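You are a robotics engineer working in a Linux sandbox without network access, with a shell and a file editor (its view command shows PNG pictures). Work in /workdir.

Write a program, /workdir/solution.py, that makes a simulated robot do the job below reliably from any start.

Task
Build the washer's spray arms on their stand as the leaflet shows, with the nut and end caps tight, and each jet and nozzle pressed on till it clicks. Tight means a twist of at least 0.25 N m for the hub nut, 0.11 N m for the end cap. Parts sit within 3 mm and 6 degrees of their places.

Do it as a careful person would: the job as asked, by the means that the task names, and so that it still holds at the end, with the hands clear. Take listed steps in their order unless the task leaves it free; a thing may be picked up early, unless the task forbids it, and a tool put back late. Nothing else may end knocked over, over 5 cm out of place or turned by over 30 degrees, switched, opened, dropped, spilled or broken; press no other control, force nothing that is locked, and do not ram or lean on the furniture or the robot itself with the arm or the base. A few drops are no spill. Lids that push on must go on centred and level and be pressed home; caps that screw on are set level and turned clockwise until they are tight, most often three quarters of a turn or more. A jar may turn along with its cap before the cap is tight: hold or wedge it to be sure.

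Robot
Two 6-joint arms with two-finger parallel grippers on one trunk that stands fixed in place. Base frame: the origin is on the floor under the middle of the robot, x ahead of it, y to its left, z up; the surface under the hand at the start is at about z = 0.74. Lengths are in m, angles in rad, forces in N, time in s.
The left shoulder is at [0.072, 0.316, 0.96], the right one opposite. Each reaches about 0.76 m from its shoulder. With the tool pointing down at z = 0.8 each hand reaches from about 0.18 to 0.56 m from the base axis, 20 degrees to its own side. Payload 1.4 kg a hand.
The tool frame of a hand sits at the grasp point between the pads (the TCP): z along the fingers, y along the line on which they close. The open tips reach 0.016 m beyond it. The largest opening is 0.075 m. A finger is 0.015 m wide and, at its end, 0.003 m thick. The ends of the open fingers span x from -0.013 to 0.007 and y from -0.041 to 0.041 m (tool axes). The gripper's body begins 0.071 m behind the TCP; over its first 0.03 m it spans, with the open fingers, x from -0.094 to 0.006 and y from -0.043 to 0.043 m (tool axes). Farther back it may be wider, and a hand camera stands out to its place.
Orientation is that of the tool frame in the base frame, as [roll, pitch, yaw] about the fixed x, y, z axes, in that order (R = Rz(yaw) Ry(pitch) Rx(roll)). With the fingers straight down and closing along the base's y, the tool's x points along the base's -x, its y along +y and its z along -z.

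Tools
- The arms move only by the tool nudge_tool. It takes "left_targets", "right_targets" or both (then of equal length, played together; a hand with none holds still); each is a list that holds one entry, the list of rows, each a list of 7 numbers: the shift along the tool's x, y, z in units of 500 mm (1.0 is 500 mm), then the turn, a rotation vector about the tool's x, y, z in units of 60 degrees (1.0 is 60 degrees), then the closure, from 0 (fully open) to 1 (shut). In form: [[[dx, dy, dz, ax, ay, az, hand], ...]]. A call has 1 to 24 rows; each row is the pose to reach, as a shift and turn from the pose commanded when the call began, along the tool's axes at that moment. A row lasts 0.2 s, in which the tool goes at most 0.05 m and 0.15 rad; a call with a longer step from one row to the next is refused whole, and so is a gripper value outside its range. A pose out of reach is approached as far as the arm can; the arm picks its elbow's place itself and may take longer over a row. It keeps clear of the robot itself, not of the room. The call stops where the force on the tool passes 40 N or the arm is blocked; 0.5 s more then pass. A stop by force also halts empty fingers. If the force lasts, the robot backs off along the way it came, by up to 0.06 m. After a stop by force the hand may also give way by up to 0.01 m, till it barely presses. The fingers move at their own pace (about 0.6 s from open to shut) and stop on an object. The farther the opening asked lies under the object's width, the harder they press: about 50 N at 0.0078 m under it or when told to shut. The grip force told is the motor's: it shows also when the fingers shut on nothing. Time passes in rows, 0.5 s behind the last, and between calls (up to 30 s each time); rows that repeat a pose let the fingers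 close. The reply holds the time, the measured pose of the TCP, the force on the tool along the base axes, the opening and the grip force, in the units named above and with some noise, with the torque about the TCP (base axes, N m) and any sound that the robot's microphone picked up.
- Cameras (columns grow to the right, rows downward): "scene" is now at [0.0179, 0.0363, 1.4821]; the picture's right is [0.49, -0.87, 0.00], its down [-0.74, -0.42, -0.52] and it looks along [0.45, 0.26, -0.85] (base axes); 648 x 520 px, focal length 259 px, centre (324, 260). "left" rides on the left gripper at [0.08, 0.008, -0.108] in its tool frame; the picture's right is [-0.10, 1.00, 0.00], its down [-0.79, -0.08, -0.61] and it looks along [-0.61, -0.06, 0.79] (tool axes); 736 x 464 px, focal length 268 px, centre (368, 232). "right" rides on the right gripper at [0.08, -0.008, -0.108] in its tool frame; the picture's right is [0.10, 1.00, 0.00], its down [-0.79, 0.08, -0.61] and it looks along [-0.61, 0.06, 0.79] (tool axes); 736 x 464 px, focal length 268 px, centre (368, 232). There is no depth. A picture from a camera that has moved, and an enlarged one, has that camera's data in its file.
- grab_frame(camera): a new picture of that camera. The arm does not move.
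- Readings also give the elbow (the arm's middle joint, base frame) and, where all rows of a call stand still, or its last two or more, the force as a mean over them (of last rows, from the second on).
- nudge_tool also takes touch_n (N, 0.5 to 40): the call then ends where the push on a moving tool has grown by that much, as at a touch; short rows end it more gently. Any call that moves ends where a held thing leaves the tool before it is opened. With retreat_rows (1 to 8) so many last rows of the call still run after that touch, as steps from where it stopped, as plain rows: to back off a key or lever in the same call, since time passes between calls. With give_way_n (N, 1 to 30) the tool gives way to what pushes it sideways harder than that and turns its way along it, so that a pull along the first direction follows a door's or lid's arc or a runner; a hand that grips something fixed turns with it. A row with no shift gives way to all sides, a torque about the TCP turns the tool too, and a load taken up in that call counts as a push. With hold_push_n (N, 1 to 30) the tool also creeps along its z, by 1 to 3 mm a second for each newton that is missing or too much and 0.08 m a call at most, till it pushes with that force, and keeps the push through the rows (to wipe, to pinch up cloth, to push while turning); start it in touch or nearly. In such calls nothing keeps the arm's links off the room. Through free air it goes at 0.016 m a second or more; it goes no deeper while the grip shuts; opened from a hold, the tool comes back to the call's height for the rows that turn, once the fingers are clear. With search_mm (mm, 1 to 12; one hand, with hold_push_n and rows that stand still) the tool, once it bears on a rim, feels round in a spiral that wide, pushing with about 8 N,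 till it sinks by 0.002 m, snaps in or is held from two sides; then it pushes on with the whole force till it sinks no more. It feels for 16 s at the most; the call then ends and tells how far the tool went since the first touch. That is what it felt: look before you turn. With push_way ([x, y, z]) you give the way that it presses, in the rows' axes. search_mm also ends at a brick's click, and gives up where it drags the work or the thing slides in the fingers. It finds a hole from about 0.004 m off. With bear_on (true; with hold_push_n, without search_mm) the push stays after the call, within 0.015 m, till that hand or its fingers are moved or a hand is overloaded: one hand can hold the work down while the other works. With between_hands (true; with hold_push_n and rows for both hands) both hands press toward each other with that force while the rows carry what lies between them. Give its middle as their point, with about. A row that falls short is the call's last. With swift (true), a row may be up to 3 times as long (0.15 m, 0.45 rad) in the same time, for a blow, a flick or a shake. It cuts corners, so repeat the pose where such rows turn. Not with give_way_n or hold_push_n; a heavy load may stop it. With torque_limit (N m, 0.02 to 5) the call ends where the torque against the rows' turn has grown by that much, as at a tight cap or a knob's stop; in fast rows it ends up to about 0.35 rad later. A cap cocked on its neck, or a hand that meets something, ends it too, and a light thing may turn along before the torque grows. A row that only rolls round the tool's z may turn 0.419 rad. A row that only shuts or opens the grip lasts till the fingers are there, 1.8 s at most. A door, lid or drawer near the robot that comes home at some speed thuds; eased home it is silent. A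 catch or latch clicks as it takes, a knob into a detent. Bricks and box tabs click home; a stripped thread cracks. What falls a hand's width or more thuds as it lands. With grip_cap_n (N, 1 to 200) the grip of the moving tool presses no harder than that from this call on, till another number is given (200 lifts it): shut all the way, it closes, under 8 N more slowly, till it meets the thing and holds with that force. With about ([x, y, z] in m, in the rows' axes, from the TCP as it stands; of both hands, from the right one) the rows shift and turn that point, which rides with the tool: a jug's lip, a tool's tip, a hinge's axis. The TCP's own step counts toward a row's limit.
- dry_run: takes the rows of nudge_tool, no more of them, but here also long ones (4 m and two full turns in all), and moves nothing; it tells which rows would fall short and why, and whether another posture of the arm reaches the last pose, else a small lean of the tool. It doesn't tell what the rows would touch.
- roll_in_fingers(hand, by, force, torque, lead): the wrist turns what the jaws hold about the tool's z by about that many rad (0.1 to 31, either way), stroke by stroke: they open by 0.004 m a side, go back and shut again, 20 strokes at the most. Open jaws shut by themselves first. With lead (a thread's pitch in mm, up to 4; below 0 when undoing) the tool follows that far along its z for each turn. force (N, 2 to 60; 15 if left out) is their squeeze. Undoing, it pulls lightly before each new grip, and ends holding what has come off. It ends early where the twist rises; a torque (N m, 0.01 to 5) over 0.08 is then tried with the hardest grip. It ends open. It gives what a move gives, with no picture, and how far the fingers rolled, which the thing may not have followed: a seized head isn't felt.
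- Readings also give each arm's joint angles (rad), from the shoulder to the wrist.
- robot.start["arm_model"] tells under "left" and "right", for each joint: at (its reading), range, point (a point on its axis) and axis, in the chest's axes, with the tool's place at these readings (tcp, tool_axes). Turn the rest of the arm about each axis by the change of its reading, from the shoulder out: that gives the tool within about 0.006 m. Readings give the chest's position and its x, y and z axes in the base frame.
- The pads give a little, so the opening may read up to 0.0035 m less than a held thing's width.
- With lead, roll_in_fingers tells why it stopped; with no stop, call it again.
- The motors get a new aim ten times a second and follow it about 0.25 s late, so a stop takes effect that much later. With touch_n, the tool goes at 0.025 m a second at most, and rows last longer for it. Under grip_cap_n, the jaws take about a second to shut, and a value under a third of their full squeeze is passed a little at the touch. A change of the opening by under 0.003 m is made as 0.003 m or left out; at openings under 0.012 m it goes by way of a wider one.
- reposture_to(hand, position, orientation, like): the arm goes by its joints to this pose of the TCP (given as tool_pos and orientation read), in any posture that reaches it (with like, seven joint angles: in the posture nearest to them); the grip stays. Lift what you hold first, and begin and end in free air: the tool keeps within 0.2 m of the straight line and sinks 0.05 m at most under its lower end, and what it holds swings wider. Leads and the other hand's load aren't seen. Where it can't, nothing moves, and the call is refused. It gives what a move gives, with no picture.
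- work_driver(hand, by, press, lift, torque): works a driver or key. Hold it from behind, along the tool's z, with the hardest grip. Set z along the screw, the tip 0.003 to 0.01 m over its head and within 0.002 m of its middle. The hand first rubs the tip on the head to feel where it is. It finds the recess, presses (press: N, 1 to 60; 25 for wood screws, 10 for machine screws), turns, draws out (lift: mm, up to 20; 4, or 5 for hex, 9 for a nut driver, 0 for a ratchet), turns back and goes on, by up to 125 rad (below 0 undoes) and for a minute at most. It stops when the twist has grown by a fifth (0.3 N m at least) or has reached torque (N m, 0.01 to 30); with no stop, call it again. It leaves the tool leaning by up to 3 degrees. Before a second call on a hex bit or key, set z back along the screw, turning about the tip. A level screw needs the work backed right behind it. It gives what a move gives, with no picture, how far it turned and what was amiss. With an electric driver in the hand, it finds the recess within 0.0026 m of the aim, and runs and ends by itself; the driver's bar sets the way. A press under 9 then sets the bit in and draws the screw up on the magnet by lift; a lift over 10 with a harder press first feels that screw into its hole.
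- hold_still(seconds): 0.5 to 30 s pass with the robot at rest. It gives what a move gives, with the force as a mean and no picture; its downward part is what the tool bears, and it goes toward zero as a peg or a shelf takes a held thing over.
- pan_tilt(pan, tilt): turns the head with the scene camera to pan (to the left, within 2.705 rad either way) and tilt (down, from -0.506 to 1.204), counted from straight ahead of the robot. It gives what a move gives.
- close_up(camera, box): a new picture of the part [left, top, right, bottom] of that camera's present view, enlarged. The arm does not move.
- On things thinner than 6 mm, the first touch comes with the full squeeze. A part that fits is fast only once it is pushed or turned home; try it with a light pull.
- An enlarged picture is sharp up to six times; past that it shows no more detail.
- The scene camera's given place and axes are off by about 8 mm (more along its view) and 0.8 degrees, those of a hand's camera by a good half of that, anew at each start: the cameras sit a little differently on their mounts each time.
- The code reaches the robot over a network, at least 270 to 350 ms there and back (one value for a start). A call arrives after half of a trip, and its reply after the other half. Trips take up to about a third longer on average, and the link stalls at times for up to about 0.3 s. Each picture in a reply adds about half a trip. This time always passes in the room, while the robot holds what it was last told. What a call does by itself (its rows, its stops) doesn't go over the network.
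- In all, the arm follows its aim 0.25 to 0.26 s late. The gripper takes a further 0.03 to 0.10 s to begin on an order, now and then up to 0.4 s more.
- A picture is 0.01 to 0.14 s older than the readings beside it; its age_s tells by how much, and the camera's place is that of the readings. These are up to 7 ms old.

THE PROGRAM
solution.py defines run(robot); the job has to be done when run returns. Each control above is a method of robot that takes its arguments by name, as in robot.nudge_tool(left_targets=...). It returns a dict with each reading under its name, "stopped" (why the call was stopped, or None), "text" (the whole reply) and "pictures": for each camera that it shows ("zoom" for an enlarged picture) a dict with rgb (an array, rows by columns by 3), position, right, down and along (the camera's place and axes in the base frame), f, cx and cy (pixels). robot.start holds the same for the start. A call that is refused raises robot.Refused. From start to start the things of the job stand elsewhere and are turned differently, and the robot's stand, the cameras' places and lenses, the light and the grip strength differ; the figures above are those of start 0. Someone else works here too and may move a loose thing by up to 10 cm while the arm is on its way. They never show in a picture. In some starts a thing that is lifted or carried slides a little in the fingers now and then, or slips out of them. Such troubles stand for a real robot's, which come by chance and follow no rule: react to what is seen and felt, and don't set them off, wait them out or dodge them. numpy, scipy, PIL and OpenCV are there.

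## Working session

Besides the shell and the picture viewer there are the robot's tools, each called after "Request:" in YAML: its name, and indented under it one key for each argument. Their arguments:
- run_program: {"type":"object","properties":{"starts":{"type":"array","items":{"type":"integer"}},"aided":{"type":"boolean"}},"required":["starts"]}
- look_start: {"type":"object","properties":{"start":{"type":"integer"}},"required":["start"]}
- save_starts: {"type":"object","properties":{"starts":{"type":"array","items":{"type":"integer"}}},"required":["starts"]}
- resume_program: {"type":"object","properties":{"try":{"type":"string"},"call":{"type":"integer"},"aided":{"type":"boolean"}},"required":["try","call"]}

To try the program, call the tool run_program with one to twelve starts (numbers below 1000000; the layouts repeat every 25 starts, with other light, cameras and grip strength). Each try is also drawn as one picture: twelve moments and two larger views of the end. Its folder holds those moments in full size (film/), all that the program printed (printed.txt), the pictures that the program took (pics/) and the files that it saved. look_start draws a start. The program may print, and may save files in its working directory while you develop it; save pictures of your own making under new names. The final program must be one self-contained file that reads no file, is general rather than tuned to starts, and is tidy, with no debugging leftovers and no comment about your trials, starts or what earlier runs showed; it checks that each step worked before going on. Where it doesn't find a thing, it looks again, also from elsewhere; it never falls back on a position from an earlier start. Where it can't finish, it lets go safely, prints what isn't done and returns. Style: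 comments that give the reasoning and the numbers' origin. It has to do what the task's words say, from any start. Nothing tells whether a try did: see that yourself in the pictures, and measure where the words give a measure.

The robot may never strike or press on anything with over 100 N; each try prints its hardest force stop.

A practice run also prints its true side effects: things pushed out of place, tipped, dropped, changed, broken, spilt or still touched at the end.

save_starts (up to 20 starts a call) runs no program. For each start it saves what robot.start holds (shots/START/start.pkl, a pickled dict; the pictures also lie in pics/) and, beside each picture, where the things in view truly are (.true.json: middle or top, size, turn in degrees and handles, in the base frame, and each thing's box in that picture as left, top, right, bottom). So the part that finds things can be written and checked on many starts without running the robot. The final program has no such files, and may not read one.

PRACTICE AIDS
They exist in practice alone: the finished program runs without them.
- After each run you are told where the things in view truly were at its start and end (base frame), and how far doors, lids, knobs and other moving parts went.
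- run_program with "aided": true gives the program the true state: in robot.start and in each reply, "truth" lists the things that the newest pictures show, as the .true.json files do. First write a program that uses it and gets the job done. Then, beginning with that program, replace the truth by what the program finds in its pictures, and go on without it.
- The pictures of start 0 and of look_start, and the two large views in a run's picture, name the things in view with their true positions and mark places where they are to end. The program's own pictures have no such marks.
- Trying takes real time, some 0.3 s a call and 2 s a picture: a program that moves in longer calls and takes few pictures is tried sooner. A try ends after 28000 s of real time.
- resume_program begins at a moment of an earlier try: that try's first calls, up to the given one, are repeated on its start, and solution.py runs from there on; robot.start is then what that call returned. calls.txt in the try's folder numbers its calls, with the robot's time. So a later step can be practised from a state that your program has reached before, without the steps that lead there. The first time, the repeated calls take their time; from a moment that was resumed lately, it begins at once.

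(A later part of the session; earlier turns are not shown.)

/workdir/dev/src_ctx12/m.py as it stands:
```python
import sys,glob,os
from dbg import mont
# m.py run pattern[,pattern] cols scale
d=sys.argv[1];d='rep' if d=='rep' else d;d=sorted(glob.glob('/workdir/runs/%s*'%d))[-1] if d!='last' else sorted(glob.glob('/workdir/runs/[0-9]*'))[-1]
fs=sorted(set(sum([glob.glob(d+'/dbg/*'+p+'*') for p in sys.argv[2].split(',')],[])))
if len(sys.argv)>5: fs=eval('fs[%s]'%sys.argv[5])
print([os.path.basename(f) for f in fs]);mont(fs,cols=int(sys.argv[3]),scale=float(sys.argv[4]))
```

```bash
cd /workdir/src; cat h_bench.py l_job.py
```

```text
from g_find import *
# ---------------------------------------------------------------- the bench as a whole

STUD_TOP = 0.123


class Seat:
    """Where a part belongs: at (x, z) on the stand or on an arm, going on over a tip at `entry`.
    It stays `catch` too high until it is screwed or pressed."""

    def __init__(self, kind, on, x, z, entry, catch=0., yaw=0):
        self.kind, self.on, self.part = kind, on, None
        self.T, self.depth, self.catch = pose(rz(yaw * DEG), np.array([x, 0, z]) * MM), (entry - z) * MM, catch * MM
        self.turned = 0.        # how far its part has been screwed on
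        # The part has to pass the stud's top on its way, and hovers so that the camera sees both.
        self.tall = STUD_TOP - z * MM if on is None else self.depth
        self.hover = self.tall + (0.018 if self.tall > self.depth + MM else 0.03)


def leaflet():
    """The seats in the leaflet's order."""
    column = [Seat(RING, None, 0, 40, 101), Seat(WASH_ARM, None, 0, 49, 101), Seat(SPACER, None, 0, 69, 101),
              Seat(RINSE_ARM, None, 0, 88, 101, yaw=90), Seat(WASHER, None, 0, 102, 123), Seat(NUT, None, 0, 105.5, 123, 10)]
    return (column + [Seat(CAP, column[1], x, 20, 30, 6) for x in NECK_X]
            + [Seat(JET, column[1], x, 20, 28, 5.3) for x in JET_X]
            + [Seat(NOZZLE, column[3], x, 14, 22, 5.3) for x in NOZZLE_X])


def level(T):
    return pose(rz(heading_of(T[:3, 0])), [*T[:2, 3], TABLE])


class Bench:
    """What is known of the table: the stand, the boards and their frame, the parts and their seats."""

    def __init__(self, stand, frame, boards):
        self.stand, self.frame, self.boards = Part(STAND, stand), frame, boards
        self.parts, self.seats = [], leaflet()
        self.reserved, self.letdowns = [], []       # room to keep free; parts that were not where they seemed
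        self.fixtures = [TRUNK, (LEAFLET, frame)]
        self.fixed = Relief(np.full(CELLS, TABLE, np.float32), self.fixtures + [NEAR_TRUNK]).heights

    def on_table(self, X, border):
        """The table reaches 0.66 m to each side of the boards' middle, and over 0.4 m along them."""
        return np.all(np.abs(apply(inv(self.frame), X)[..., :2]) < np.array([0.42, 0.66]) - border, -1)

    def loose(self, kind=None):
        return [p for p in self.parts if p.seat is None and p.grip is None and kind in (None, p.kind)]

    def missing(self):
        """The kinds of the parts whose place is not known."""
        kinds = [seat.kind for seat in self.seats]
        for part in self.parts:
            kinds.remove(part.kind)
        return kinds

    def let_down(self, kind, X):
        """How often a part of this kind was not to be had at X."""
        return sum(k is kind and norm(X - at) < 0.015 for k, at in self.letdowns)

    def room_for(self, part):
        return all(norm(part.middle - other.middle) > 0.8 * min(part.kind.radius, other.kind.radius) for other in self.loose())

    def place_of(self, seat, stand=None):
        """A seat's pose in the base frame; for None, the stand's."""
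        if seat is None:
            return self.stand.T if stand is None else stand
        return self.place_of(seat.on, stand) @ seat.T

    def note(self, seat, T):
        """Notes where a mounted arm was seen, which has some play on the post, or else the stand."""
        if seat is None:
            self.stand.T = level(T)
        else:
            self.stand.T = level(pose(self.stand.T[:3, :3], T[:3, 3]))
            seat.T = pose(rz(heading_of(T[:3, 0]) - heading_of(self.stand.T[:3, 0])), seat.T[:3, 3])

    def assembly(self, *but, around=None):
        """The stand and what is on it; `around` gives a seat and the pose in which its carrier was seen."""
        stand = self.stand.T if around is None else around[1] @ inv(self.place_of(around[0].on, np.eye(4)))
        mounted = [(s.kind.shape, self.place_of(s, stand)) for s in self.seats if s.part and s.part not in but]
        return mounted + ([] if self.stand in but else [(STAND.shape, stand)])

    def edges(self):
        """The boards as they hide what lies behind them; a little low, to spare what lies on them."""
        return [(BOARD, shift(T, -1.5 * MM * UP)) for T in self.boards]

    def relief(self, *but, more=()):
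        boards = [(BOARD + rests + pegs, T) for rests, pegs, T in zip(RESTS, PEGS, self.boards)]
        parts = [(p.kind.shape, p.T) for p in self.loose() if p not in but]
        return Relief(self.fixed, boards + self.assembly(*but) + parts + list(more))

    def ground(self, kind):
        """What a part of this kind may lie on. Only the arms and the washer have rests."""
        rested = kind is WASHER or not kind.round
        things = [(BOARD + rests * rested, T) for rests, T in zip(RESTS, self.boards)] + [(STAND.shape[:1], self.stand.T)]
        relief = Relief(np.full(CELLS, TABLE, np.float32), things)
        return lambda X: relief.height(X, None if kind.round else 1)


# ---------------------------------------------------------------- planning a part's way

MOVE = 3.       # each pick and put costs as much as this much awkwardness


def free_spots(bench, part, count, apart):
    """Places on the bare table that leave the hand room. Two in three are easy to reach for one
    hand, the others for both."""
    relief = bench.relief(part, more=bench.reserved)
    x, y = (a.ravel() for a in np.meshgrid(np.arange(0.06, 0.62, 0.02), np.arange(-0.8, 0.9, 0.02)))
    X = np.c_[x, y, np.full(len(x), TABLE)]
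    around = lambda r: relief.height(X[:, None] + circle(r / MM, 0, n=12), 3).max(1) - TABLE
    reach = np.array([norm((X - shoulder(side))[:, :2]) for side in SIDES.values()])
    cost = 20 * around(0.05) + 8 * around(0.1) + 2 * norm(X - part.middle)
    cost[(np.maximum(around(0), around(min(part.kind.radius, 0.03))) > MM) | ~bench.on_table(X, 0.1)] = np.inf
    spots = []
    while len(spots) < count and np.isfinite(cost.min()):
        needed = reach.max(0) if len(spots) % 3 == 2 else reach.min(0)
        spots.append(X[np.argmin(cost + ((needed - 0.36) / 0.1) ** 2)])
        cost[norm(X - spots[-1]) < apart] = np.inf
    return spots


def places_for(bench, part, turns):
    """Poses in which the part could be laid on the table, turned in one of these ways."""
    kind, relief = part.kind, bench.relief(part, more=bench.reserved)
    spots = free_spots(bench, part, *((6, 0.09) if kind.round else (45, 0.05)))
    poses = [resting(kind, R, X, flat(TABLE)) for X in spots for R in turns]
    return [T for T in poses if relief.height(apply(T, kind.skin), 2).max() < TABLE + MM
            and bench.on_table(apply(T, kind.skin), 0.02).all()]


def lay_downs(bench, part):
    """Poses in which the part could be laid down on its way."""
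    turns = [np.eye(3)]
    if not part.kind.round:
        turns = [rz(a) for a in np.arange(8) * np.pi / 8]
    elif part.T[2, 2] < 0.97:
        turns += [rx(np.pi)] + [rz(a) @ ry(np.pi / 2) for a in np.arange(8) * np.pi / 4]
    return places_for(bench, part, turns)


def mounting_stances(arm, bench, seat, relief, whim):
    """As `stances`, for a part on its seat. The hand camera has to see the seat past the part."""
    T = bench.place_of(seat)
    tip = T[:3, 3] + seat.depth * UP

    def extra(arm, P):
        # The seat may turn out to be 10 mm farther off than it seems now.
        high = shift(P, seat.hover * UP + 0.01 * unit((T[:3, 3] - shoulder(arm.side)) * [1, 1, 0]))
        eyes = apply(high, [arm.lens[:3, 3]])[:, 0]
        q = arm.roughly(high)
        # With the elbow nearly straight, the readings are at their worst.
        cost = 4. * ~in_sight(relief, eyes, tip) + (np.maximum(0, 55 * DEG - q[:, 2]) / (15 * DEG)) ** 2
        return np.where(leeway(arm.side, q) > 0.08, cost + (whim(arm, P) if whim else 0), np.inf)

    cost, P, roomy = stances(arm, seat.kind, T, relief, extra)
    cost += ((TILTS - 5 * DEG) / (20 * DEG)) ** 2
    allowed = (TILTS > -16 * DEG) & (TILTS < 41 * DEG)
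    return np.where(allowed, cost, np.inf), P, roomy


def next_move(arms, bench, part, seat, whim=None):
    """The first leg of the cheapest way of the part to its seat, or, without one, to any free
    spot. Gives the arm, its stance for the pick and the put, and the pose to lay the part down
    in (None for the seat itself), or None if there is no way. `whim` adds to the cost of each
    pose, to vary a second try."""
    kind, relief = part.kind, bench.relief(part)
    picks = [stances(arm, kind, part.T, relief, whim) for arm in arms]

    def best(picks, puts, slants):
        """A part may be let go slanting by a few steps of tilt; it falls on its face then."""
        options = []
        for arm, pick, put in zip(arms, picks, puts):
            for slant in slants:
                total = pick[0] + np.roll(put[0], -slant) + 0.3 * slant ** 2 + MOVE
                i = total.argmin()
                j = (i + slant) % len(TILTS)
                options.append((total[i], arm, (pick[1][i], pick[2][i]), (put[1][j], put[2][j])))
        return min(options, key=first)

    mounts = seat and [mounting_stances(arm, bench, seat, relief, whim) for arm in arms]
    options = [best(picks, mounts, (0,)) + (None,)] if seat else []
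    if (not options or options[0][0] > 2 * MOVE + 3) and any(np.isfinite(pick[0]).any() for pick in picks):
        poses = lay_downs(bench, part)
        stops = [[stances(arm, kind, T, relief) for arm in arms] for T in poses]
        slants = range(-3, 4) if kind.round else range(-2, 3)
        rest = np.array([best(stop, mounts, (0,))[0] if seat else MOVE * (1 - T[2, 2]) for stop, T in zip(stops, poses)])
        if seat and len(poses) and part.T[2, 2] < 0.97:
            table = np.array([[stance[0] for stance in stop] for stop in stops])
            eased = np.min([np.roll(table, -s, 2) + 0.3 * s ** 2 for s in slants], 0)
            legs = (table[:, None] + eased[None]).min((2, 3)) + MOVE
            for _ in range(3):
                rest = np.minimum(rest, (legs + rest).min(1))
        for stop, T, left in zip(stops, poses, rest):
            leg = best(picks, stop, slants)
            options.append((leg[0] + left,) + leg[1:] + (T,))
    choice = min(options, key=first, default=(np.inf,))
    if not np.isfinite(choice[0]):
        return None
    say('   plan', kind.name, round(choice[0], 1), choice[1].hand, 'tilts', [round(angle_between(s[0][:3, 2], -UP) / DEG) for s in choice[2:4]], 'roomy', choice[2][1], choice[3][1], 'to', None if choice[4] is None else (choice[4][:3, 3], choice[4][:3, 2]))  #DBG
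    return choice[1:]


def blocker(arms, bench, part):
    """A neighbour that keeps the hands from a part and can itself be taken, or None."""
    for other in sorted(bench.loose(), key=lambda other: norm(other.middle - part.middle)):
        if other is not part and norm(other.middle - part.middle) < 0.17 + other.kind.radius:
            relief = bench.relief(part, other)
            freed = any(np.isfinite(stances(arm, part.kind, part.T, relief)[0]).any() for arm in arms)
            if freed and next_move(arms, bench, other, None):
                return other


def shoulder_distance(X):
    return np.min([norm((X - shoulder(side))[..., :2]) for side in SIDES.values()], 0)


def handy(bench):
    """Whether a hand can point straight down at the nut and at each cap."""
    return all(shoulder_distance(bench.place_of(s)[:3, 3]) < 0.44 for s in bench.seats if s.kind in (NUT, CAP))


def plan_stand(arms, bench):
    """The nut and the caps need a hand that points straight down, which it does only within
    0.44 m of its shoulder. Gives the arm, its grip on the post, and the stand's poses on the
    way to a place where all seats are that near."""
    start, plate = bench.stand.T, oblong(100, 70, 0, 15)
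    plate = np.vstack([plate, (plate + np.roll(plate, 1, 0)) / 2])
    x, y, yaw = (a.ravel() for a in np.meshgrid(np.arange(0.24, 0.5, 0.01), np.arange(-0.2, 0.21, 0.02) + start[1, 3],
                                                np.arange(-40, 41, 5) * DEG))
    goals = pose(rz(yaw) @ start[:3, :3], np.c_[x, y, np.full(len(x), TABLE)])
    # The fingers can turn the stand only while it slides, by about 3 rad a metre.
    length = norm(goals[:, :3, 3] - start[:3, 3])
    cost = np.where(np.abs(yaw) < 3 * length, 2 * yaw ** 2 + 2 * length, np.inf)
    for seat in bench.seats[5:]:
        X = bench.place_of(seat, goals)[:, :3, 3]
        cost += ((shoulder_distance(X) - 0.3) / (0.14 if seat.kind in (NUT, CAP) else 0.2)) ** 6
        cost += (np.maximum(0, FRONT + 0.09 - X[:, 0]) / 0.03) ** 2
    ways = pose(rz(yaw[:, None] * SHARES) @ start[:3, :3],
                start[:3, 3] + (goals[:, None, :3, 3] - start[:3, 3]) * SHARES[:, None])
    relief = bench.relief(*bench.loose(), bench.stand)
    cost[relief.height(apply(ways[:, 2:], plate), 2).max((1, 2)) > TABLE + MM] = np.inf
    for part in bench.loose():
        cost += (1. if part.kind.round else 4.) * in_the_way(part, ways)
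    for way in ways[np.argsort(cost)[:min(200, np.isfinite(cost).sum())]]:
        options = []
        for arm, quarter, tilt in itertools.product(arms, range(4), np.arange(0, 50, 5) * DEG):
            grip = pose(rz(quarter * np.pi / 2)) @ grip_pose(STAND, tilt)
            options.append((effort(arm, way @ grip, relief, 0.018, 0.05).max() + tilt + quarter % 2, arm, grip))
        total, arm, grip = min(options, key=first)
        if total < 5:
            return arm, grip, way
    raise Trouble('found no place for the stand within reach')


SHARES = np.linspace(0, 1, 9)


def in_the_way(part, ways):
    """Whether a part lies in the plate's path, or where the arms will hang over it."""
    X = apply(part.T, part.kind.skin if not part.kind.round else [[0, 0, 0]])
    size = part.kind.width / 2 if part.kind.round else 0
    local = np.abs(apply(inv(ways), X))[..., :2] - size
    within = lambda local, a, b: np.all(local < (a, b), -1).any(-1)
    return within(local, 0.125, 0.095).any(-1) | within(local[..., -1, :, :], 0.2, 0.06) | within(local[..., -1, :, :], 0.05, 0.165)
from k_survey import *
# ---------------------------------------------------------------- the job

class Job:
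    def __init__(self, robot):
        self.robot, self.bench, self.done = robot, None, 0
        self.arms = [Arm(robot, hand) for hand in SIDES]
        self.arms[0].other, self.arms[1].other = self.arms[::-1]
        self.head, self.dice, self.setbacks = Head(robot, self.arms), np.random.default_rng(0), 0

    def persist(self, step, *arguments, tries=7):
        """Takes a step; after a setback it frees the hands, looks again and starts the step anew."""
        for self.setbacks in range(tries):
            try:
                if self.setbacks:
                    self.recover()
                return step(*arguments)
            except (Trouble, self.robot.Refused) as trouble:
                print('Setback:', trouble)
                say('SETBACK', trouble, [(f.name, f.lineno) for f in traceback.extract_tb(trouble.__traceback__)][1:]); checkpoint(self, 'setback')  #DBG
        raise Trouble('too many setbacks')

    def free_hands(self):
        for arm in self.arms:
            if not arm.parked:
                arm.restate()
                if arm.held and arm.width > arm.held.kind.width - 0.005:
                    set_down(arm, self.bench)
                if arm.held:
                    self.bench.parts.remove(arm.held)
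                    arm.held = None
                if arm.closure > 0.97:
                    arm.jaws(arm.width + 0.016)

    def recover(self):
        self.free_hands()
        if self.bench:
            survey(self.head, self.bench, 0.03 * (self.setbacks - 1))

    def look_round(self):
        # Nothing on the table that the arms start over is taller than the stand's 0.125 m.
        for arm in self.arms:
            fold(arm, Relief(np.full(CELLS, TABLE + 0.125, np.float32), []))
        self.bench = first_look(self.head)

    def calibrate(self, arm):
        bench = self.bench
        wake(arm, bench)
        calibrate(arm, bench.stand.T, bench.relief(), self.dice)
        park(arm, bench)
        views = [self.head.view(), self.head.view(apply(bench.stand.T, oblong(200, 200, 0)))]
        if see_stand_from_afar(self.head, bench, views) > 0.008:
            raise Trouble('the stand was moved while the %s arm took its bearings' % arm.hand)

    def whim(self, arm, poses):
        return self.dice.uniform(0, 1.5 * min(self.setbacks, 2), len(poses))

    def get_at(self, part):
        """Does something about a part that allows none of the usual grips."""
        arms, bench = self.arms, self.bench
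        if part.kind.round and snatch(arms, bench, part):
            return
        other = blocker(arms, bench, part)
        say('   blocker', other and other.kind.name)  #DBG
        if other:
            self.fetch(other, None)
        elif part.kind.round:
            rake(arms, bench, part)
        else:
            raise Trouble('no hand can get at the %s' % part.kind.name)

    def fetch(self, part, seat):
        """Lays the part down and takes it anew as often as it needs to be turned over, handed
        over or drawn nearer. Gives the arm that holds it and its stance at the seat; without
        a seat, it leaves the part on a free spot."""
        arms, bench = self.arms, self.bench
        known = part.perched
        for _ in range(10):
            if not known:
                inspect(arms, bench, part)
            way, known = next_move(arms, bench, part, seat, self.whim), False
            try:
                if way is None:
                    self.get_at(part)
                    continue
                arm, take, give, T = way
                pick(arm, bench, part, take)
            except NoWay:
                if any(arm.held for arm in arms):
                    raise
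                # The last look found it farther off, or turned; the way is planned anew from that look.
                known = True
                continue
            see_grip(arm, 0)
            if T is None:
                return arm, give
            put(arm, bench, give, T)
            if seat is None:
                return
        raise Trouble('the %s does not come to lie right' % part.kind.name)

    def place_stand(self):
        """Slides the stand to where the hands can work on it, after clearing its way."""
        arms, bench = self.arms, self.bench
        search(arms, bench)
        for drags_left in (2, 1, 0):
            arm, grip, way = plan_stand(arms, bench) if drags_left and not handy(bench) else (None, None, bench.stand.T[None])
            bench.reserved = [(STAND.shape[:1], T) for T in way]
            bench.reserved += [(s.kind.shape, bench.place_of(s, way[-1])) for s in bench.seats if not s.kind.round]
            for part in bench.loose():
                if in_the_way(part, way):
                    self.fetch(part, None)
            if arm is None:
                return
            drag_stand(arm, bench, grip, way)

    def look_at(self, seat):
        """A part that has slipped from the fingers may have fallen on to its seat."""
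        arms, bench = self.arms, self.bench
        part = Part(seat.kind, bench.place_of(seat))
        arm = min(arms, key=lambda arm: norm(part.middle - shoulder(arm.side)))
        if go_to_any(arm, viewpoints(arm, part.middle + seat.depth * UP, bench.relief(), 0.19), bench):
            part.T, off = see_mounted(arm, bench, seat, None, 0.6)
            if part.T is not None:
                bench.parts.append(part)
                part.perched = seat.kind in (JET, NOZZLE) or off[2] > seat.catch + 0.004
                if not part.perched:
                    part.seat, seat.part = seat, part

    def fill(self, seat):
        arms, bench, kind = self.arms, self.bench, seat.kind
        if seat.part is None and self.setbacks and kind in bench.missing():
            self.look_at(seat)
        if seat.part is None:
            if not bench.loose(kind):
                search(arms, bench)
            if not bench.loose(kind):
                raise Trouble('found no %s' % kind.name)
            X = bench.place_of(seat)[:3, 3]
            part = min(bench.loose(kind), key=lambda p: norm(p.middle - X) - p.perched + self.dice.uniform(0, 0.3 * self.setbacks))
            arm, stance = self.fetch(part, seat)
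            carrier = mount(arm, bench, seat, stance, self.dice)
            if not seat.catch:
                check(arm, bench, seat, carrier, 0.004 + 0.001 * self.setbacks)
        if kind in (NUT, CAP):
            tighten(arms, bench, seat)

    def work(self):
        for seat in self.bench.seats[self.done:]:
            say('---- seat', self.done, seat.kind.name)  #DBG
            self.persist(self.fill, seat)
            self.done += 1
            checkpoint(self, seat.kind.name)  #DBG

    def prepare(self):
        self.persist(self.look_round, tries=2)
        for arm in self.arms:
            self.persist(self.calibrate, arm, tries=3)
        checkpoint(self, 'calibrated')  #DBG
        self.persist(self.place_stand)
        checkpoint(self, 'placed')  #DBG

    def withdraw(self):
        self.free_hands()
        for arm in self.arms if self.bench else ():
            park(arm, self.bench)
```

View /workdir/pics/a.png

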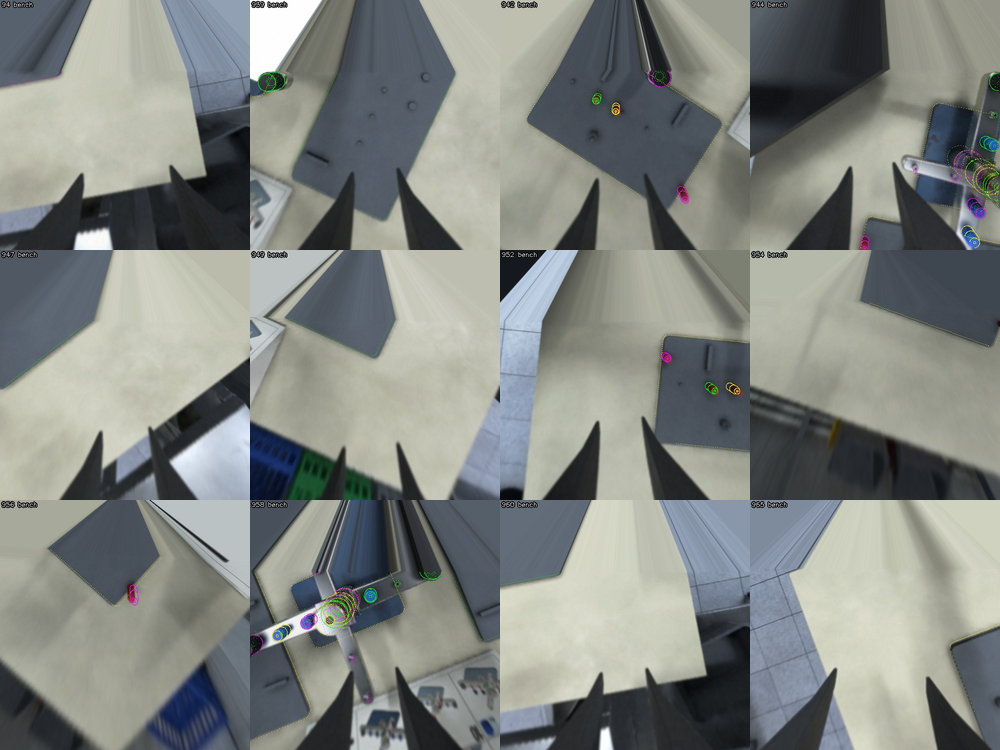

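```bash
cd /workdir/src; ls /workdir/runs/036_start31/dbg | head -8; python m.py 036_start31 '_000_bench,_001_bench' 1 0.7; cat t52.py t38.py; cat i_hands.py
```

```text
0011_001_bench.jpg
0073_002_bench.jpg
0076_003_bench.jpg
0078_004_bench.jpg
0081_005_bench.jpg
0083_006_bench.jpg
0086_007_bench.jpg
0088_008_bench.jpg
['0011_001_bench.jpg']
from t38 import *
job=load('/workdir/runs/033_start6/ck/0077.pkl');arm=job.arms[0];b=job.bench;rel=b.relief()
print((arm.q/DEG).round(),arm.T[:3,3],[k.name for k in b.missing()],b.frame[:3,3],heading_of(b.frame[:3,0])/DEG)
grid = [(0, 0.305), (0, -0.305), (-0.2, 0), (-0.25, 0.28), (-0.05, 0.54), (0.2, 0.42),(-0.25, -0.28), (-0.05, -0.54), (0.2, -0.42), (0.05, 0), (-0.28, 0.54), (-0.28, -0.54)]
for X in apply(b.frame, np.c_[grid, np.full(len(grid), 0.015)]):
    a = min(job.arms, key=lambda arm: norm(X - shoulder(arm.side)))
    v=viewpoints(a,X,rel,0.3)
    print(X,a.hand,len(v),v and (v[0][:3,3],(a.roughly(v[0])/DEG).round()))
X=apply(b.frame,[-0.25,0.28,0.015]);goal=viewpoints(arm,X,rel,0.3)[0]
hand = np.vstack(finger_points(arm.width, arm.width) + (BODY,))
for up in (0,.04,.1,.19):
    a,c=raised(arm,arm.T,up),raised(arm,goal,up);ends=arm.roughly(np.array([a,c]));way=np.linspace(*np.nan_to_num(ends),30);T=np.array([arm.true_pose(q,0) for q in way])
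    print(up,leeway(1,ends),rel.gap(apply(T,hand),0).min(),cramped(1,way,apply(T,BODY),.95).astype(int),cramped(1,way,apply(T,BODY),.85).sum(),cramped(1,way,apply(T,BODY),.78).sum())
from fake import *
import gzip,l_job
exec(open('harness.py').read().split('class Spy')[0].replace("open('out.txt','w')","sys.stdout"))
from l_job import *
src=open('harness.py').read();exec(src[src.index('def unfreeze'):src.index('def keep')])
def load(p): return thaw(p,None)
if __name__=='__main__':
    job=load('/workdir/runs/030_start8/ck/0147.pkl');arm=job.arms[0];b=job.bench;rel=b.relief()
    print(arm.T,arm.q,arm.held.kind.name,b.stand.T[:3,3])
    hand = np.vstack(finger_points(arm.width, arm.width) + (BODY,));load_=apply(arm.held.grip, arm.held.kind.skin)
    for up in (0,.02,.04,.07,.1,.14,.19):
        a=raised(arm,arm.T,up);q=arm.roughly(a)
        print(up,a[:3,3],leeway(1,q),rel.gap(apply(a,hand),3),rel.gap(apply(a,load_),3),cramped(1,q,apply(a,BODY)))
from h_bench import *
# ---------------------------------------------------------------- taking and laying down

HOVER = 0.055
PARK = np.array([0, -0.5, 1.3, 0.8, 0, 0])      # folded over the shoulder, where it hides least from the head


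def fold(arm, relief):
    travel(arm, arm.true_pose(PARK, 0), relief, rest=0)
    arm.parked = True


def park(arm, bench):
    if not arm.parked:
        fold(arm, bench.relief())


def wake(arm, bench):
    """Only one arm is over the table at a time."""
    park(arm.other, bench)
    if arm.parked:
        arm.restate()       # a stop of the other arm resets this one's command, too
        arm.parked = False


def go(arm, goal, bench, rest=3):
    wake(arm, bench)
    travel(arm, goal, bench.relief(), rest)


def go_to_any(arm, goals, bench):
    """Goes to the first of these poses to which there is a way. Gives whether there was one."""
    for goal in goals[:4]:
        with contextlib.suppress(NoWay):
            go(arm, goal, bench)
            return True
    return False


def span_of(kind, reach):
    return min(2 * (kind.radius + reach) + kind.height, 0.4)


def refit_surroundings(view, bench, part):
    """The fingers pass within millimetres of boards and neighbours, so those are measured in the
    same picture as the part."""
    for i, T in enumerate(bench.boards):
        if np.all(np.abs(apply(inv(T), part.middle)[:2]) < (0.175 + 0.05, 0.11 + 0.05)):
            prior = stiffness(np.eye(3), [0.004, 0.004, 0.002], [0.002, 0.002, 0.01])
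            behind = view.behind(view.hiders + [(p.kind.shape, p.T) for p in bench.loose()])
            seen, share, _ = refine([behind], BOARD, T, T, prior, np.array([8, 6, 4, 2.5, 1.5]) * MM, DARK, 1500)
            say('      board', i, round(share, 2), mmdeg(diff(seen, T)))  #DBG
            if share > 0.6:
                bench.boards[i] = level(seen)
    for other in bench.loose():
        if other is not part and other.kind.round and norm(other.middle - part.middle) < 0.04 + other.kind.radius + part.kind.width / 2:
            rating, T = locate(view, other.kind, other.middle, flat(lowest(other.kind, other.T)), 0.008, [other.T[:3, :3]])
            if rating > other.kind.convincing:
                other.T = shift(other.T, (middle(other.kind, T) - other.middle) * [1, 1, 0])


def inspect(arms, bench, part):
    """Finds how a part lies, from close by; if need be from a second side."""
    kind, relief = part.kind, bench.relief()
    arm = min(arms, key=lambda arm: norm(part.middle - shoulder(arm.side)))
    places = viewpoints(arm, part.middle + kind.height / 2 * UP, relief, 0.19 if kind.round else 0.24)
    others = [P for P in places if angle_between(P[:3, 0], places[0][:3, 0]) > 0.7] or places
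    for place, reach in zip(places[:1] + others[:1], (0.016, 0.035)):
        go(arm, place, bench)
        view = arm.look(part.middle, max(0.13, span_of(kind, reach + 0.005)), bench.assembly())
        refit_surroundings(view, bench, part)
        view.hiders += bench.edges()
        ground = bench.ground(kind)
        rating, T = locate(view, kind, part.middle, ground, reach, attitudes(kind, part.T[:3, :3]))
        say('   inspect', kind.name, round(rating, 2), mmdeg(middle(kind, T) - part.middle), T[:3, 2], 'ground', round(lowest(kind, T), 4))  #DBG
        show(view, [(kind.shape, T)] + [(BOARD + r + p, B) for r, p, B in zip(RESTS, PEGS, bench.boards)], 'inspect %s %.2f' % (kind.name, rating), count=kind.edge_count * 3); keep(view, 'inspect', kind=kind, pose=T)  #DBG
        if rating > kind.convincing + kind.lookalike / 2:
            part.T = squared(kind, T, ground)
            return
    bench.letdowns.append((kind, part.middle))
    raise Trouble('the %s is not where it was' % kind.name)


def fit_grip(view, kind, T, expected, trust):
    """The pose of a part in the fingers at T, its rating and the share of its edges that are met.
    The pads centre and square it, but it may lie anywhere along them, and may swivel. An outline
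    alone may pass a swivel off as a change of distance, so a poor fit is tried from other starts,
    and has to beat the expected pose by `trust`."""
    X = middle(kind, expected)
    search = Search(view.patch(X, min(kind.radius, 0.12) + 0.022, np.clip(kind.radius / 28, 0.3 * MM, MM)), kind.tint)

    def fit(start, guess, prior, reaches, bonus):
        seen, share, _ = refine([view], kind.shape, start, guess, prior, np.array(reaches) * MM, kind.tint, 2 * kind.edge_count)
        rating = search.map(kind.shape, seen, 0, kind.edge_count)[0, 0]
        return share + rating + bonus, seen, rating, share

    fits = [fit(expected, expected, stiffness(np.eye(3), 0.0001, 0.002), [0.5, 0.35], trust)]
    prior = stiffness(T[:3, :3], [0.004, 0.002, 0.004], [0.03, 0.1, 0.03])
    for swivel, farther in itertools.product((0, -1, 1, -2, 2, -3, 3), (0, -0.003, 0.003)):
        guess = pose(rotm(swivel * (10 if kind.round else 2) * DEG * T[:3, 1]), X) @ shift(expected, -X)
        start = search.best(kind.shape, shift(guess, farther * unit(X - view.eye)), 0.008)[1]
        fits.append(fit(start, guess, prior, [2, 1.3, 0.8, 0.5, 0.35], -0.02 * abs(swivel) - 5 * abs(farther)))
        if fits[-1][3] > (0.88 if kind.round else 0.65):
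            break
    return max(fits, key=first)[1:]


def see_grip(arm, trust=0.15):
    """Measures how the part sits between the fingers. Once that is known it seldom changes, while
    the light does; a part that has truly slid fits its old pose worse by 0.4 or more."""
    part, T = arm.held, arm.T
    kind, expected = part.kind, T @ part.grip
    view = arm.look(middle(kind, expected), span_of(kind, 0.012))
    seen, rating, share = fit_grip(view, kind, T, expected, trust)
    say('   grip', kind.name, round(rating, 2), round(share, 2), 'change', mmdeg(diff(inv(T) @ seen, part.grip)), 'middle', mmdeg(middle(kind, inv(T) @ seen)), 'width', arm.width)  #DBG
    show(view, [(kind.shape, seen)], 'grip %s %.2f' % (kind.name, rating), count=kind.edge_count * 3); keep(view, 'grip', kind=kind, pose=seen, tool=T, width=arm.width)  #DBG
    if arm.width < kind.width - 0.005 or rating < kind.convincing - 0.15 and share < 0.5:
        raise Trouble('the %s is no longer in the fingers' % kind.name)
    part.grip = inv(T) @ seen


def approach(arm, bench, part, goal):
    """Hovers over the part for a last look. Gives the goal, moved along with the part."""
    kind, ground = part.kind, flat(lowest(part.kind, part.T))
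    go(arm, backed(arm, goal, HOVER), bench)
    view = arm.look(part.middle, span_of(kind, 0.022), bench.assembly() + bench.edges())
    rating, T = locate(view, kind, part.middle, ground, 0.018, [part.T[:3, :3]])
    say('   hover', kind.name, round(rating, 2), mmdeg(diff(T, part.T)))  #DBG
    show(view, [(kind.shape, T)], 'hover %s %.2f' % (kind.name, rating), count=kind.edge_count * 3); keep(view, 'hover', kind=kind, pose=T)  #DBG
    if kind.round and not kind.reversible and rating < kind.convincing + 0.1:
        other = locate(view, kind, part.middle, ground, 0.018, [part.T[:3, :3] @ rx(np.pi)])
        say('   other way round', round(other[0], 2))  #DBG
        if other[0] > max(rating + 0.1, kind.convincing):
            part.T = other[1]
            raise NoWay('the %s lies the other way round' % kind.name)
    if rating < kind.convincing - 0.1:
        raise Trouble('the %s has been moved' % kind.name)
    # The size in the picture tells the height only to 2 mm, and a grip too high is worse than one too low.
    X = middle(kind, T)
    T = shift(T, view.on_level(view.project(X), min(X[2], (X[2] + part.middle[2]) / 2)) - X)
    goal = shift(goal, middle(kind, T) - part.middle) if kind.round else T @ inv(part.T) @ goal
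    part.T = T
    return within_reach(arm, goal, 0.003)


def pick(arm, bench, part, stance, slack=0.002):
    """Takes the part; the fingers may stay `slack` wider than it is."""
    kind, (goal, roomy) = part.kind, stance
    arm.jaws(opening(kind, roomy))
    goal = approach(arm, bench, part, goal)
    arm.line(backed(arm, goal, 0.03), backed(arm, goal, 0.006 * (1 - abs(goal[2, 1]))))
    arm.poise(goal, TIP, 1.3 * MM, kind.round and abs(part.T[2, 2]) > 0.9, -0.002)
    high = arm.dip(goal, TIP)
    grip = inv(arm.T) @ part.T
    if high < 0.007:
        arm.jaws(0)
    say('   shut', arm.width, arm.reply[arm.hand + '_finger_force'], mmdeg(diff(arm.T, goal)))  #DBG
    if high >= 0.007 or not -0.004 < arm.width - kind.width < slack:
        arm.jaws(opening(kind, roomy))
        arm.line(backed(arm, arm.T, HOVER))
        bench.letdowns.append((kind, part.middle))
        raise Trouble('the fingers missed the %s' % kind.name)
    part.grip, part.perched, arm.held = shift(grip, [0, -middle(kind, grip)[1], 0]), False, part
    arm.line(raised(arm, arm.T, 0.04), rest=3)


def let_go(arm, roomy, rise=0.04):
    part = arm.held
    part.T = arm.T @ part.grip
    arm.jaws(max(opening(part.kind, roomy), min(arm.width + 0.01, OPEN)))
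    arm.held = part.grip = None
    arm.line(backed(arm, arm.T, rise), rest=1)


def off_table(arm, T):
    """Poses raised as far as it takes to keep the fingertips from digging into the table."""
    low = apply(T, finger_points(arm.width, arm.width)[0])[..., 2].min(-1, keepdims=True)
    return shift(T, np.maximum(TABLE - 2 * MM - low, 0) * UP)


def lay(arm, goal, X, roomy):
    """Lets the held part down on the table at X, with the hand turned as in `goal`."""
    part = arm.held
    # Aiming 1.5 mm too low costs under a newton, and spares the part a fall.
    down = resting(part.kind, (goal @ part.grip)[:3, :3], X, flat(TABLE - 1.5 * MM))
    goal = within_reach(arm, off_table(arm, down @ inv(part.grip)), 0.02)
    arm.line(raised(arm, goal, 0.02), raised(arm, goal, 0.008))
    arm.dip(goal, TIP)
    say('   put', mmdeg(diff(arm.T, goal)))  #DBG
    let_go(arm, roomy)


def put(arm, bench, stance, T):
    part, (goal, roomy) = arm.held, stance
    go(arm, raised(arm, goal, 0.04), bench)
    see_grip(arm)
    lay(arm, goal, middle(part.kind, T), roomy)
    part.T = resting(part.kind, T[:3, :3], part.middle, flat(TABLE))


def set_down(arm, bench):
    """Lays the held part on a free spot, leaning as it does now, or else with the hand upright."""
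    part = arm.held
    part.T = arm.T @ part.grip
    leans = (part.T[:3, :3], pointing(0) @ part.grip[:3, :3])
    poses = np.reshape(places_for(bench, part, [rz(a) @ R for R in leans for a in np.arange(0, 360, 20) * DEG]), (-1, 4, 4))
    goals = off_table(arm, poses @ inv(part.grip))
    cost = effort(arm, shift(goals, 0.004 * UP), bench.relief(), arm.width, opening(part.kind, True))
    cost += 3 * norm(goals[:, :3, 3] - arm.T[:3, 3]) + 20 * norm(poses[:, 2, :3] - part.T[2, :3])
    if not np.isfinite(cost).any():
        raise Trouble('found no place to lay the %s down' % part.kind.name)
    best = cost.argmin()
    go(arm, raised(arm, goals[best], 0.04), bench)
    lay(arm, goals[best], middle(part.kind, poses[best]), True)


def hand_poses(arm, X, rolls):
    """Poses with the fingertips at X, from all the sides and slants that may come into question."""
    heading, tilt, roll = (a.ravel() for a in np.meshgrid(np.arange(-90, 91, 7.5), np.arange(-10, 73, 2), rolls))
    R = pointing(heading_of(X - shoulder(arm.side)) + heading * DEG, tilt * DEG) @ rz(roll * DEG)
    return pose(R, X - R @ TIP)


def snatch(arms, bench, part):
    """Takes a part by any grip that holds, such as end to end, and lays it down nearer.
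    Gives whether there was such a grip."""
    kind, relief, options = part.kind, bench.relief(part), []
    diagonal = np.hypot(kind.width, kind.height)
    for arm, depth in itertools.product(arms, (6, 3)):
        # Fingertips that end at the middle would squirt the part out.
        P = hand_poses(arm, part.middle + 2 * MM * UP, [0]) @ pose(p=[0, 0, depth * MM])
        askew = np.sin(2 * angle_between(P[:, :3, 1], part.T[:3, 2])) ** 2
        cost = effort(arm, P, relief, kind.width, opening(kind, True)) + askew + np.abs(P[:, 2, 0]) - depth / 2
        options.append((cost.min(), arm, P[cost.argmin()]))
    cost, arm, goal = min(options, key=first)
    if np.isfinite(cost):
        pick(arm, bench, part, (goal, True), diagonal + 0.002 - kind.width)
        set_down(arm, bench)
    return np.isfinite(cost)


def rake(arms, bench, part):
    """Draws a part some centimetres nearer, or away from its neighbours, with the shut fingers
    on the far edge of its top. On its side the hand reaches 3 cm farther than it can grip."""
    kind, relief, options = part.kind, bench.relief(part), []
    rim = apply(part.T, kind.points)
    for arm, angle in itertools.product(arms, np.arange(-180, 180, 22.5) * DEG):
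        way = rz(angle) @ unit((shoulder(arm.side) - part.middle) * [1, 1, 0])
        path = part.middle + np.arange(1, 11)[:, None] * 0.005 * way
        clear = relief.height(path[:, None] + circle(kind.width / 2 / MM, 0, n=8), 0).max(1) < rim[:, 2].min() + 0.003
        length = 0.005 * np.argmin(np.r_[clear & bench.on_table(path, 0.05), False])
        X = np.r_[(part.middle - way * kind.width * 0.6)[:2], rim[:, 2].max()]
        P = hand_poses(arm, X, [-90, 0, 90])
        P = shift(P, (X[2] - apply(P, finger_points(0, 0)[0])[..., 2].min(1))[:, None] * UP)
        cost = sum(effort(arm, shift(P, d - 0.004 * UP), relief, 0, 0, upright=False) for d in (0, length * way))
        cost += 2 * P[:, :3, 2] @ way + 2 * angle ** 2 + 100 * (0.05 - length)
        if length > 0.015:
            options.append((cost.min(), arm, P[cost.argmin()], length * way))
    cost, arm, goal, stroke = min(options, key=first, default=(np.inf, None, None, None))
    if not np.isfinite(cost):
        raise Trouble('no hand can get at the %s' % kind.name)
    say('   rake', round(cost, 1), arm.hand, mmdeg(stroke), 'tilt', round(angle_between(goal[:3, 2], -UP) / DEG), goal[:3, 0])  #DBG
    arm.jaws(0)
    goal = approach(arm, bench, part, goal)
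    arm.line(raised(arm, goal, 0.025), raised(arm, goal, 0.006))
    arm.settle(goal, TIP, 2 * MM)
    arm.line(shift(goal, -0.004 * UP), shift(goal, stroke - 0.005 * UP), step=0.005)
    say('   raked', mmdeg(diff(arm.T, goal)))  #DBG
    arm.line(raised(arm, arm.T, 0.04))
    part.T = shift(part.T, 0.4 * stroke)       # it slips from under the fingers at some point


def drag_stand(arm, bench, grip, way):
    """Slides the stand along the table by its post."""
    arm.jaws(0.05)
    go(arm, raised(arm, bench.stand.T @ grip, 0.1), bench)
    T = see_stand(arm, bench)
    goal = T @ grip
    arm.line(raised(arm, goal, 0.06), goal)
    arm.settle(goal, TIP, 2 * MM)
    arm.jaws(0)
    say('   post', arm.width, mmdeg(diff(arm.T, goal)))  #DBG
    if arm.width > 0.012:
        grip = inv(T) @ arm.T
        # The first steps only bend the soft joints, till they pull with the 20 N that it takes.
        path = steps(T, shift(way[-1], (T[2, 3] - TABLE) * UP), 0.02, 0.07)
        for P in path[:1] + path + path[-1:]:
            arm.strain(P @ grip)
            say('   dragged', mmdeg(diff(arm.T, P @ grip)), arm.reply[arm.hand + '_force'], arm.width)  #DBG
        arm.relax()
        bench.stand.T = level(arm.T @ inv(grip))
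    arm.jaws(0.05)
    arm.line(raised(arm, arm.T, 0.1), rest=3)
    bench.stand.T = level(see_stand(arm, bench))


def see_stand(arm, bench):
    view = arm.look(bench.stand.T[:3, 3] + 0.03 * UP, 0.26, bench.assembly(bench.stand))
    seen = sight_stand(view, bench.stand.T, 0.025, 31 * DEG)
    show(view, [(STAND.shape, seen[0] if seen else bench.stand.T)], 'stand', count=1500)  #DBG
    if not seen:
        raise Trouble('the stand is not where it was')
    return seen[0]
```

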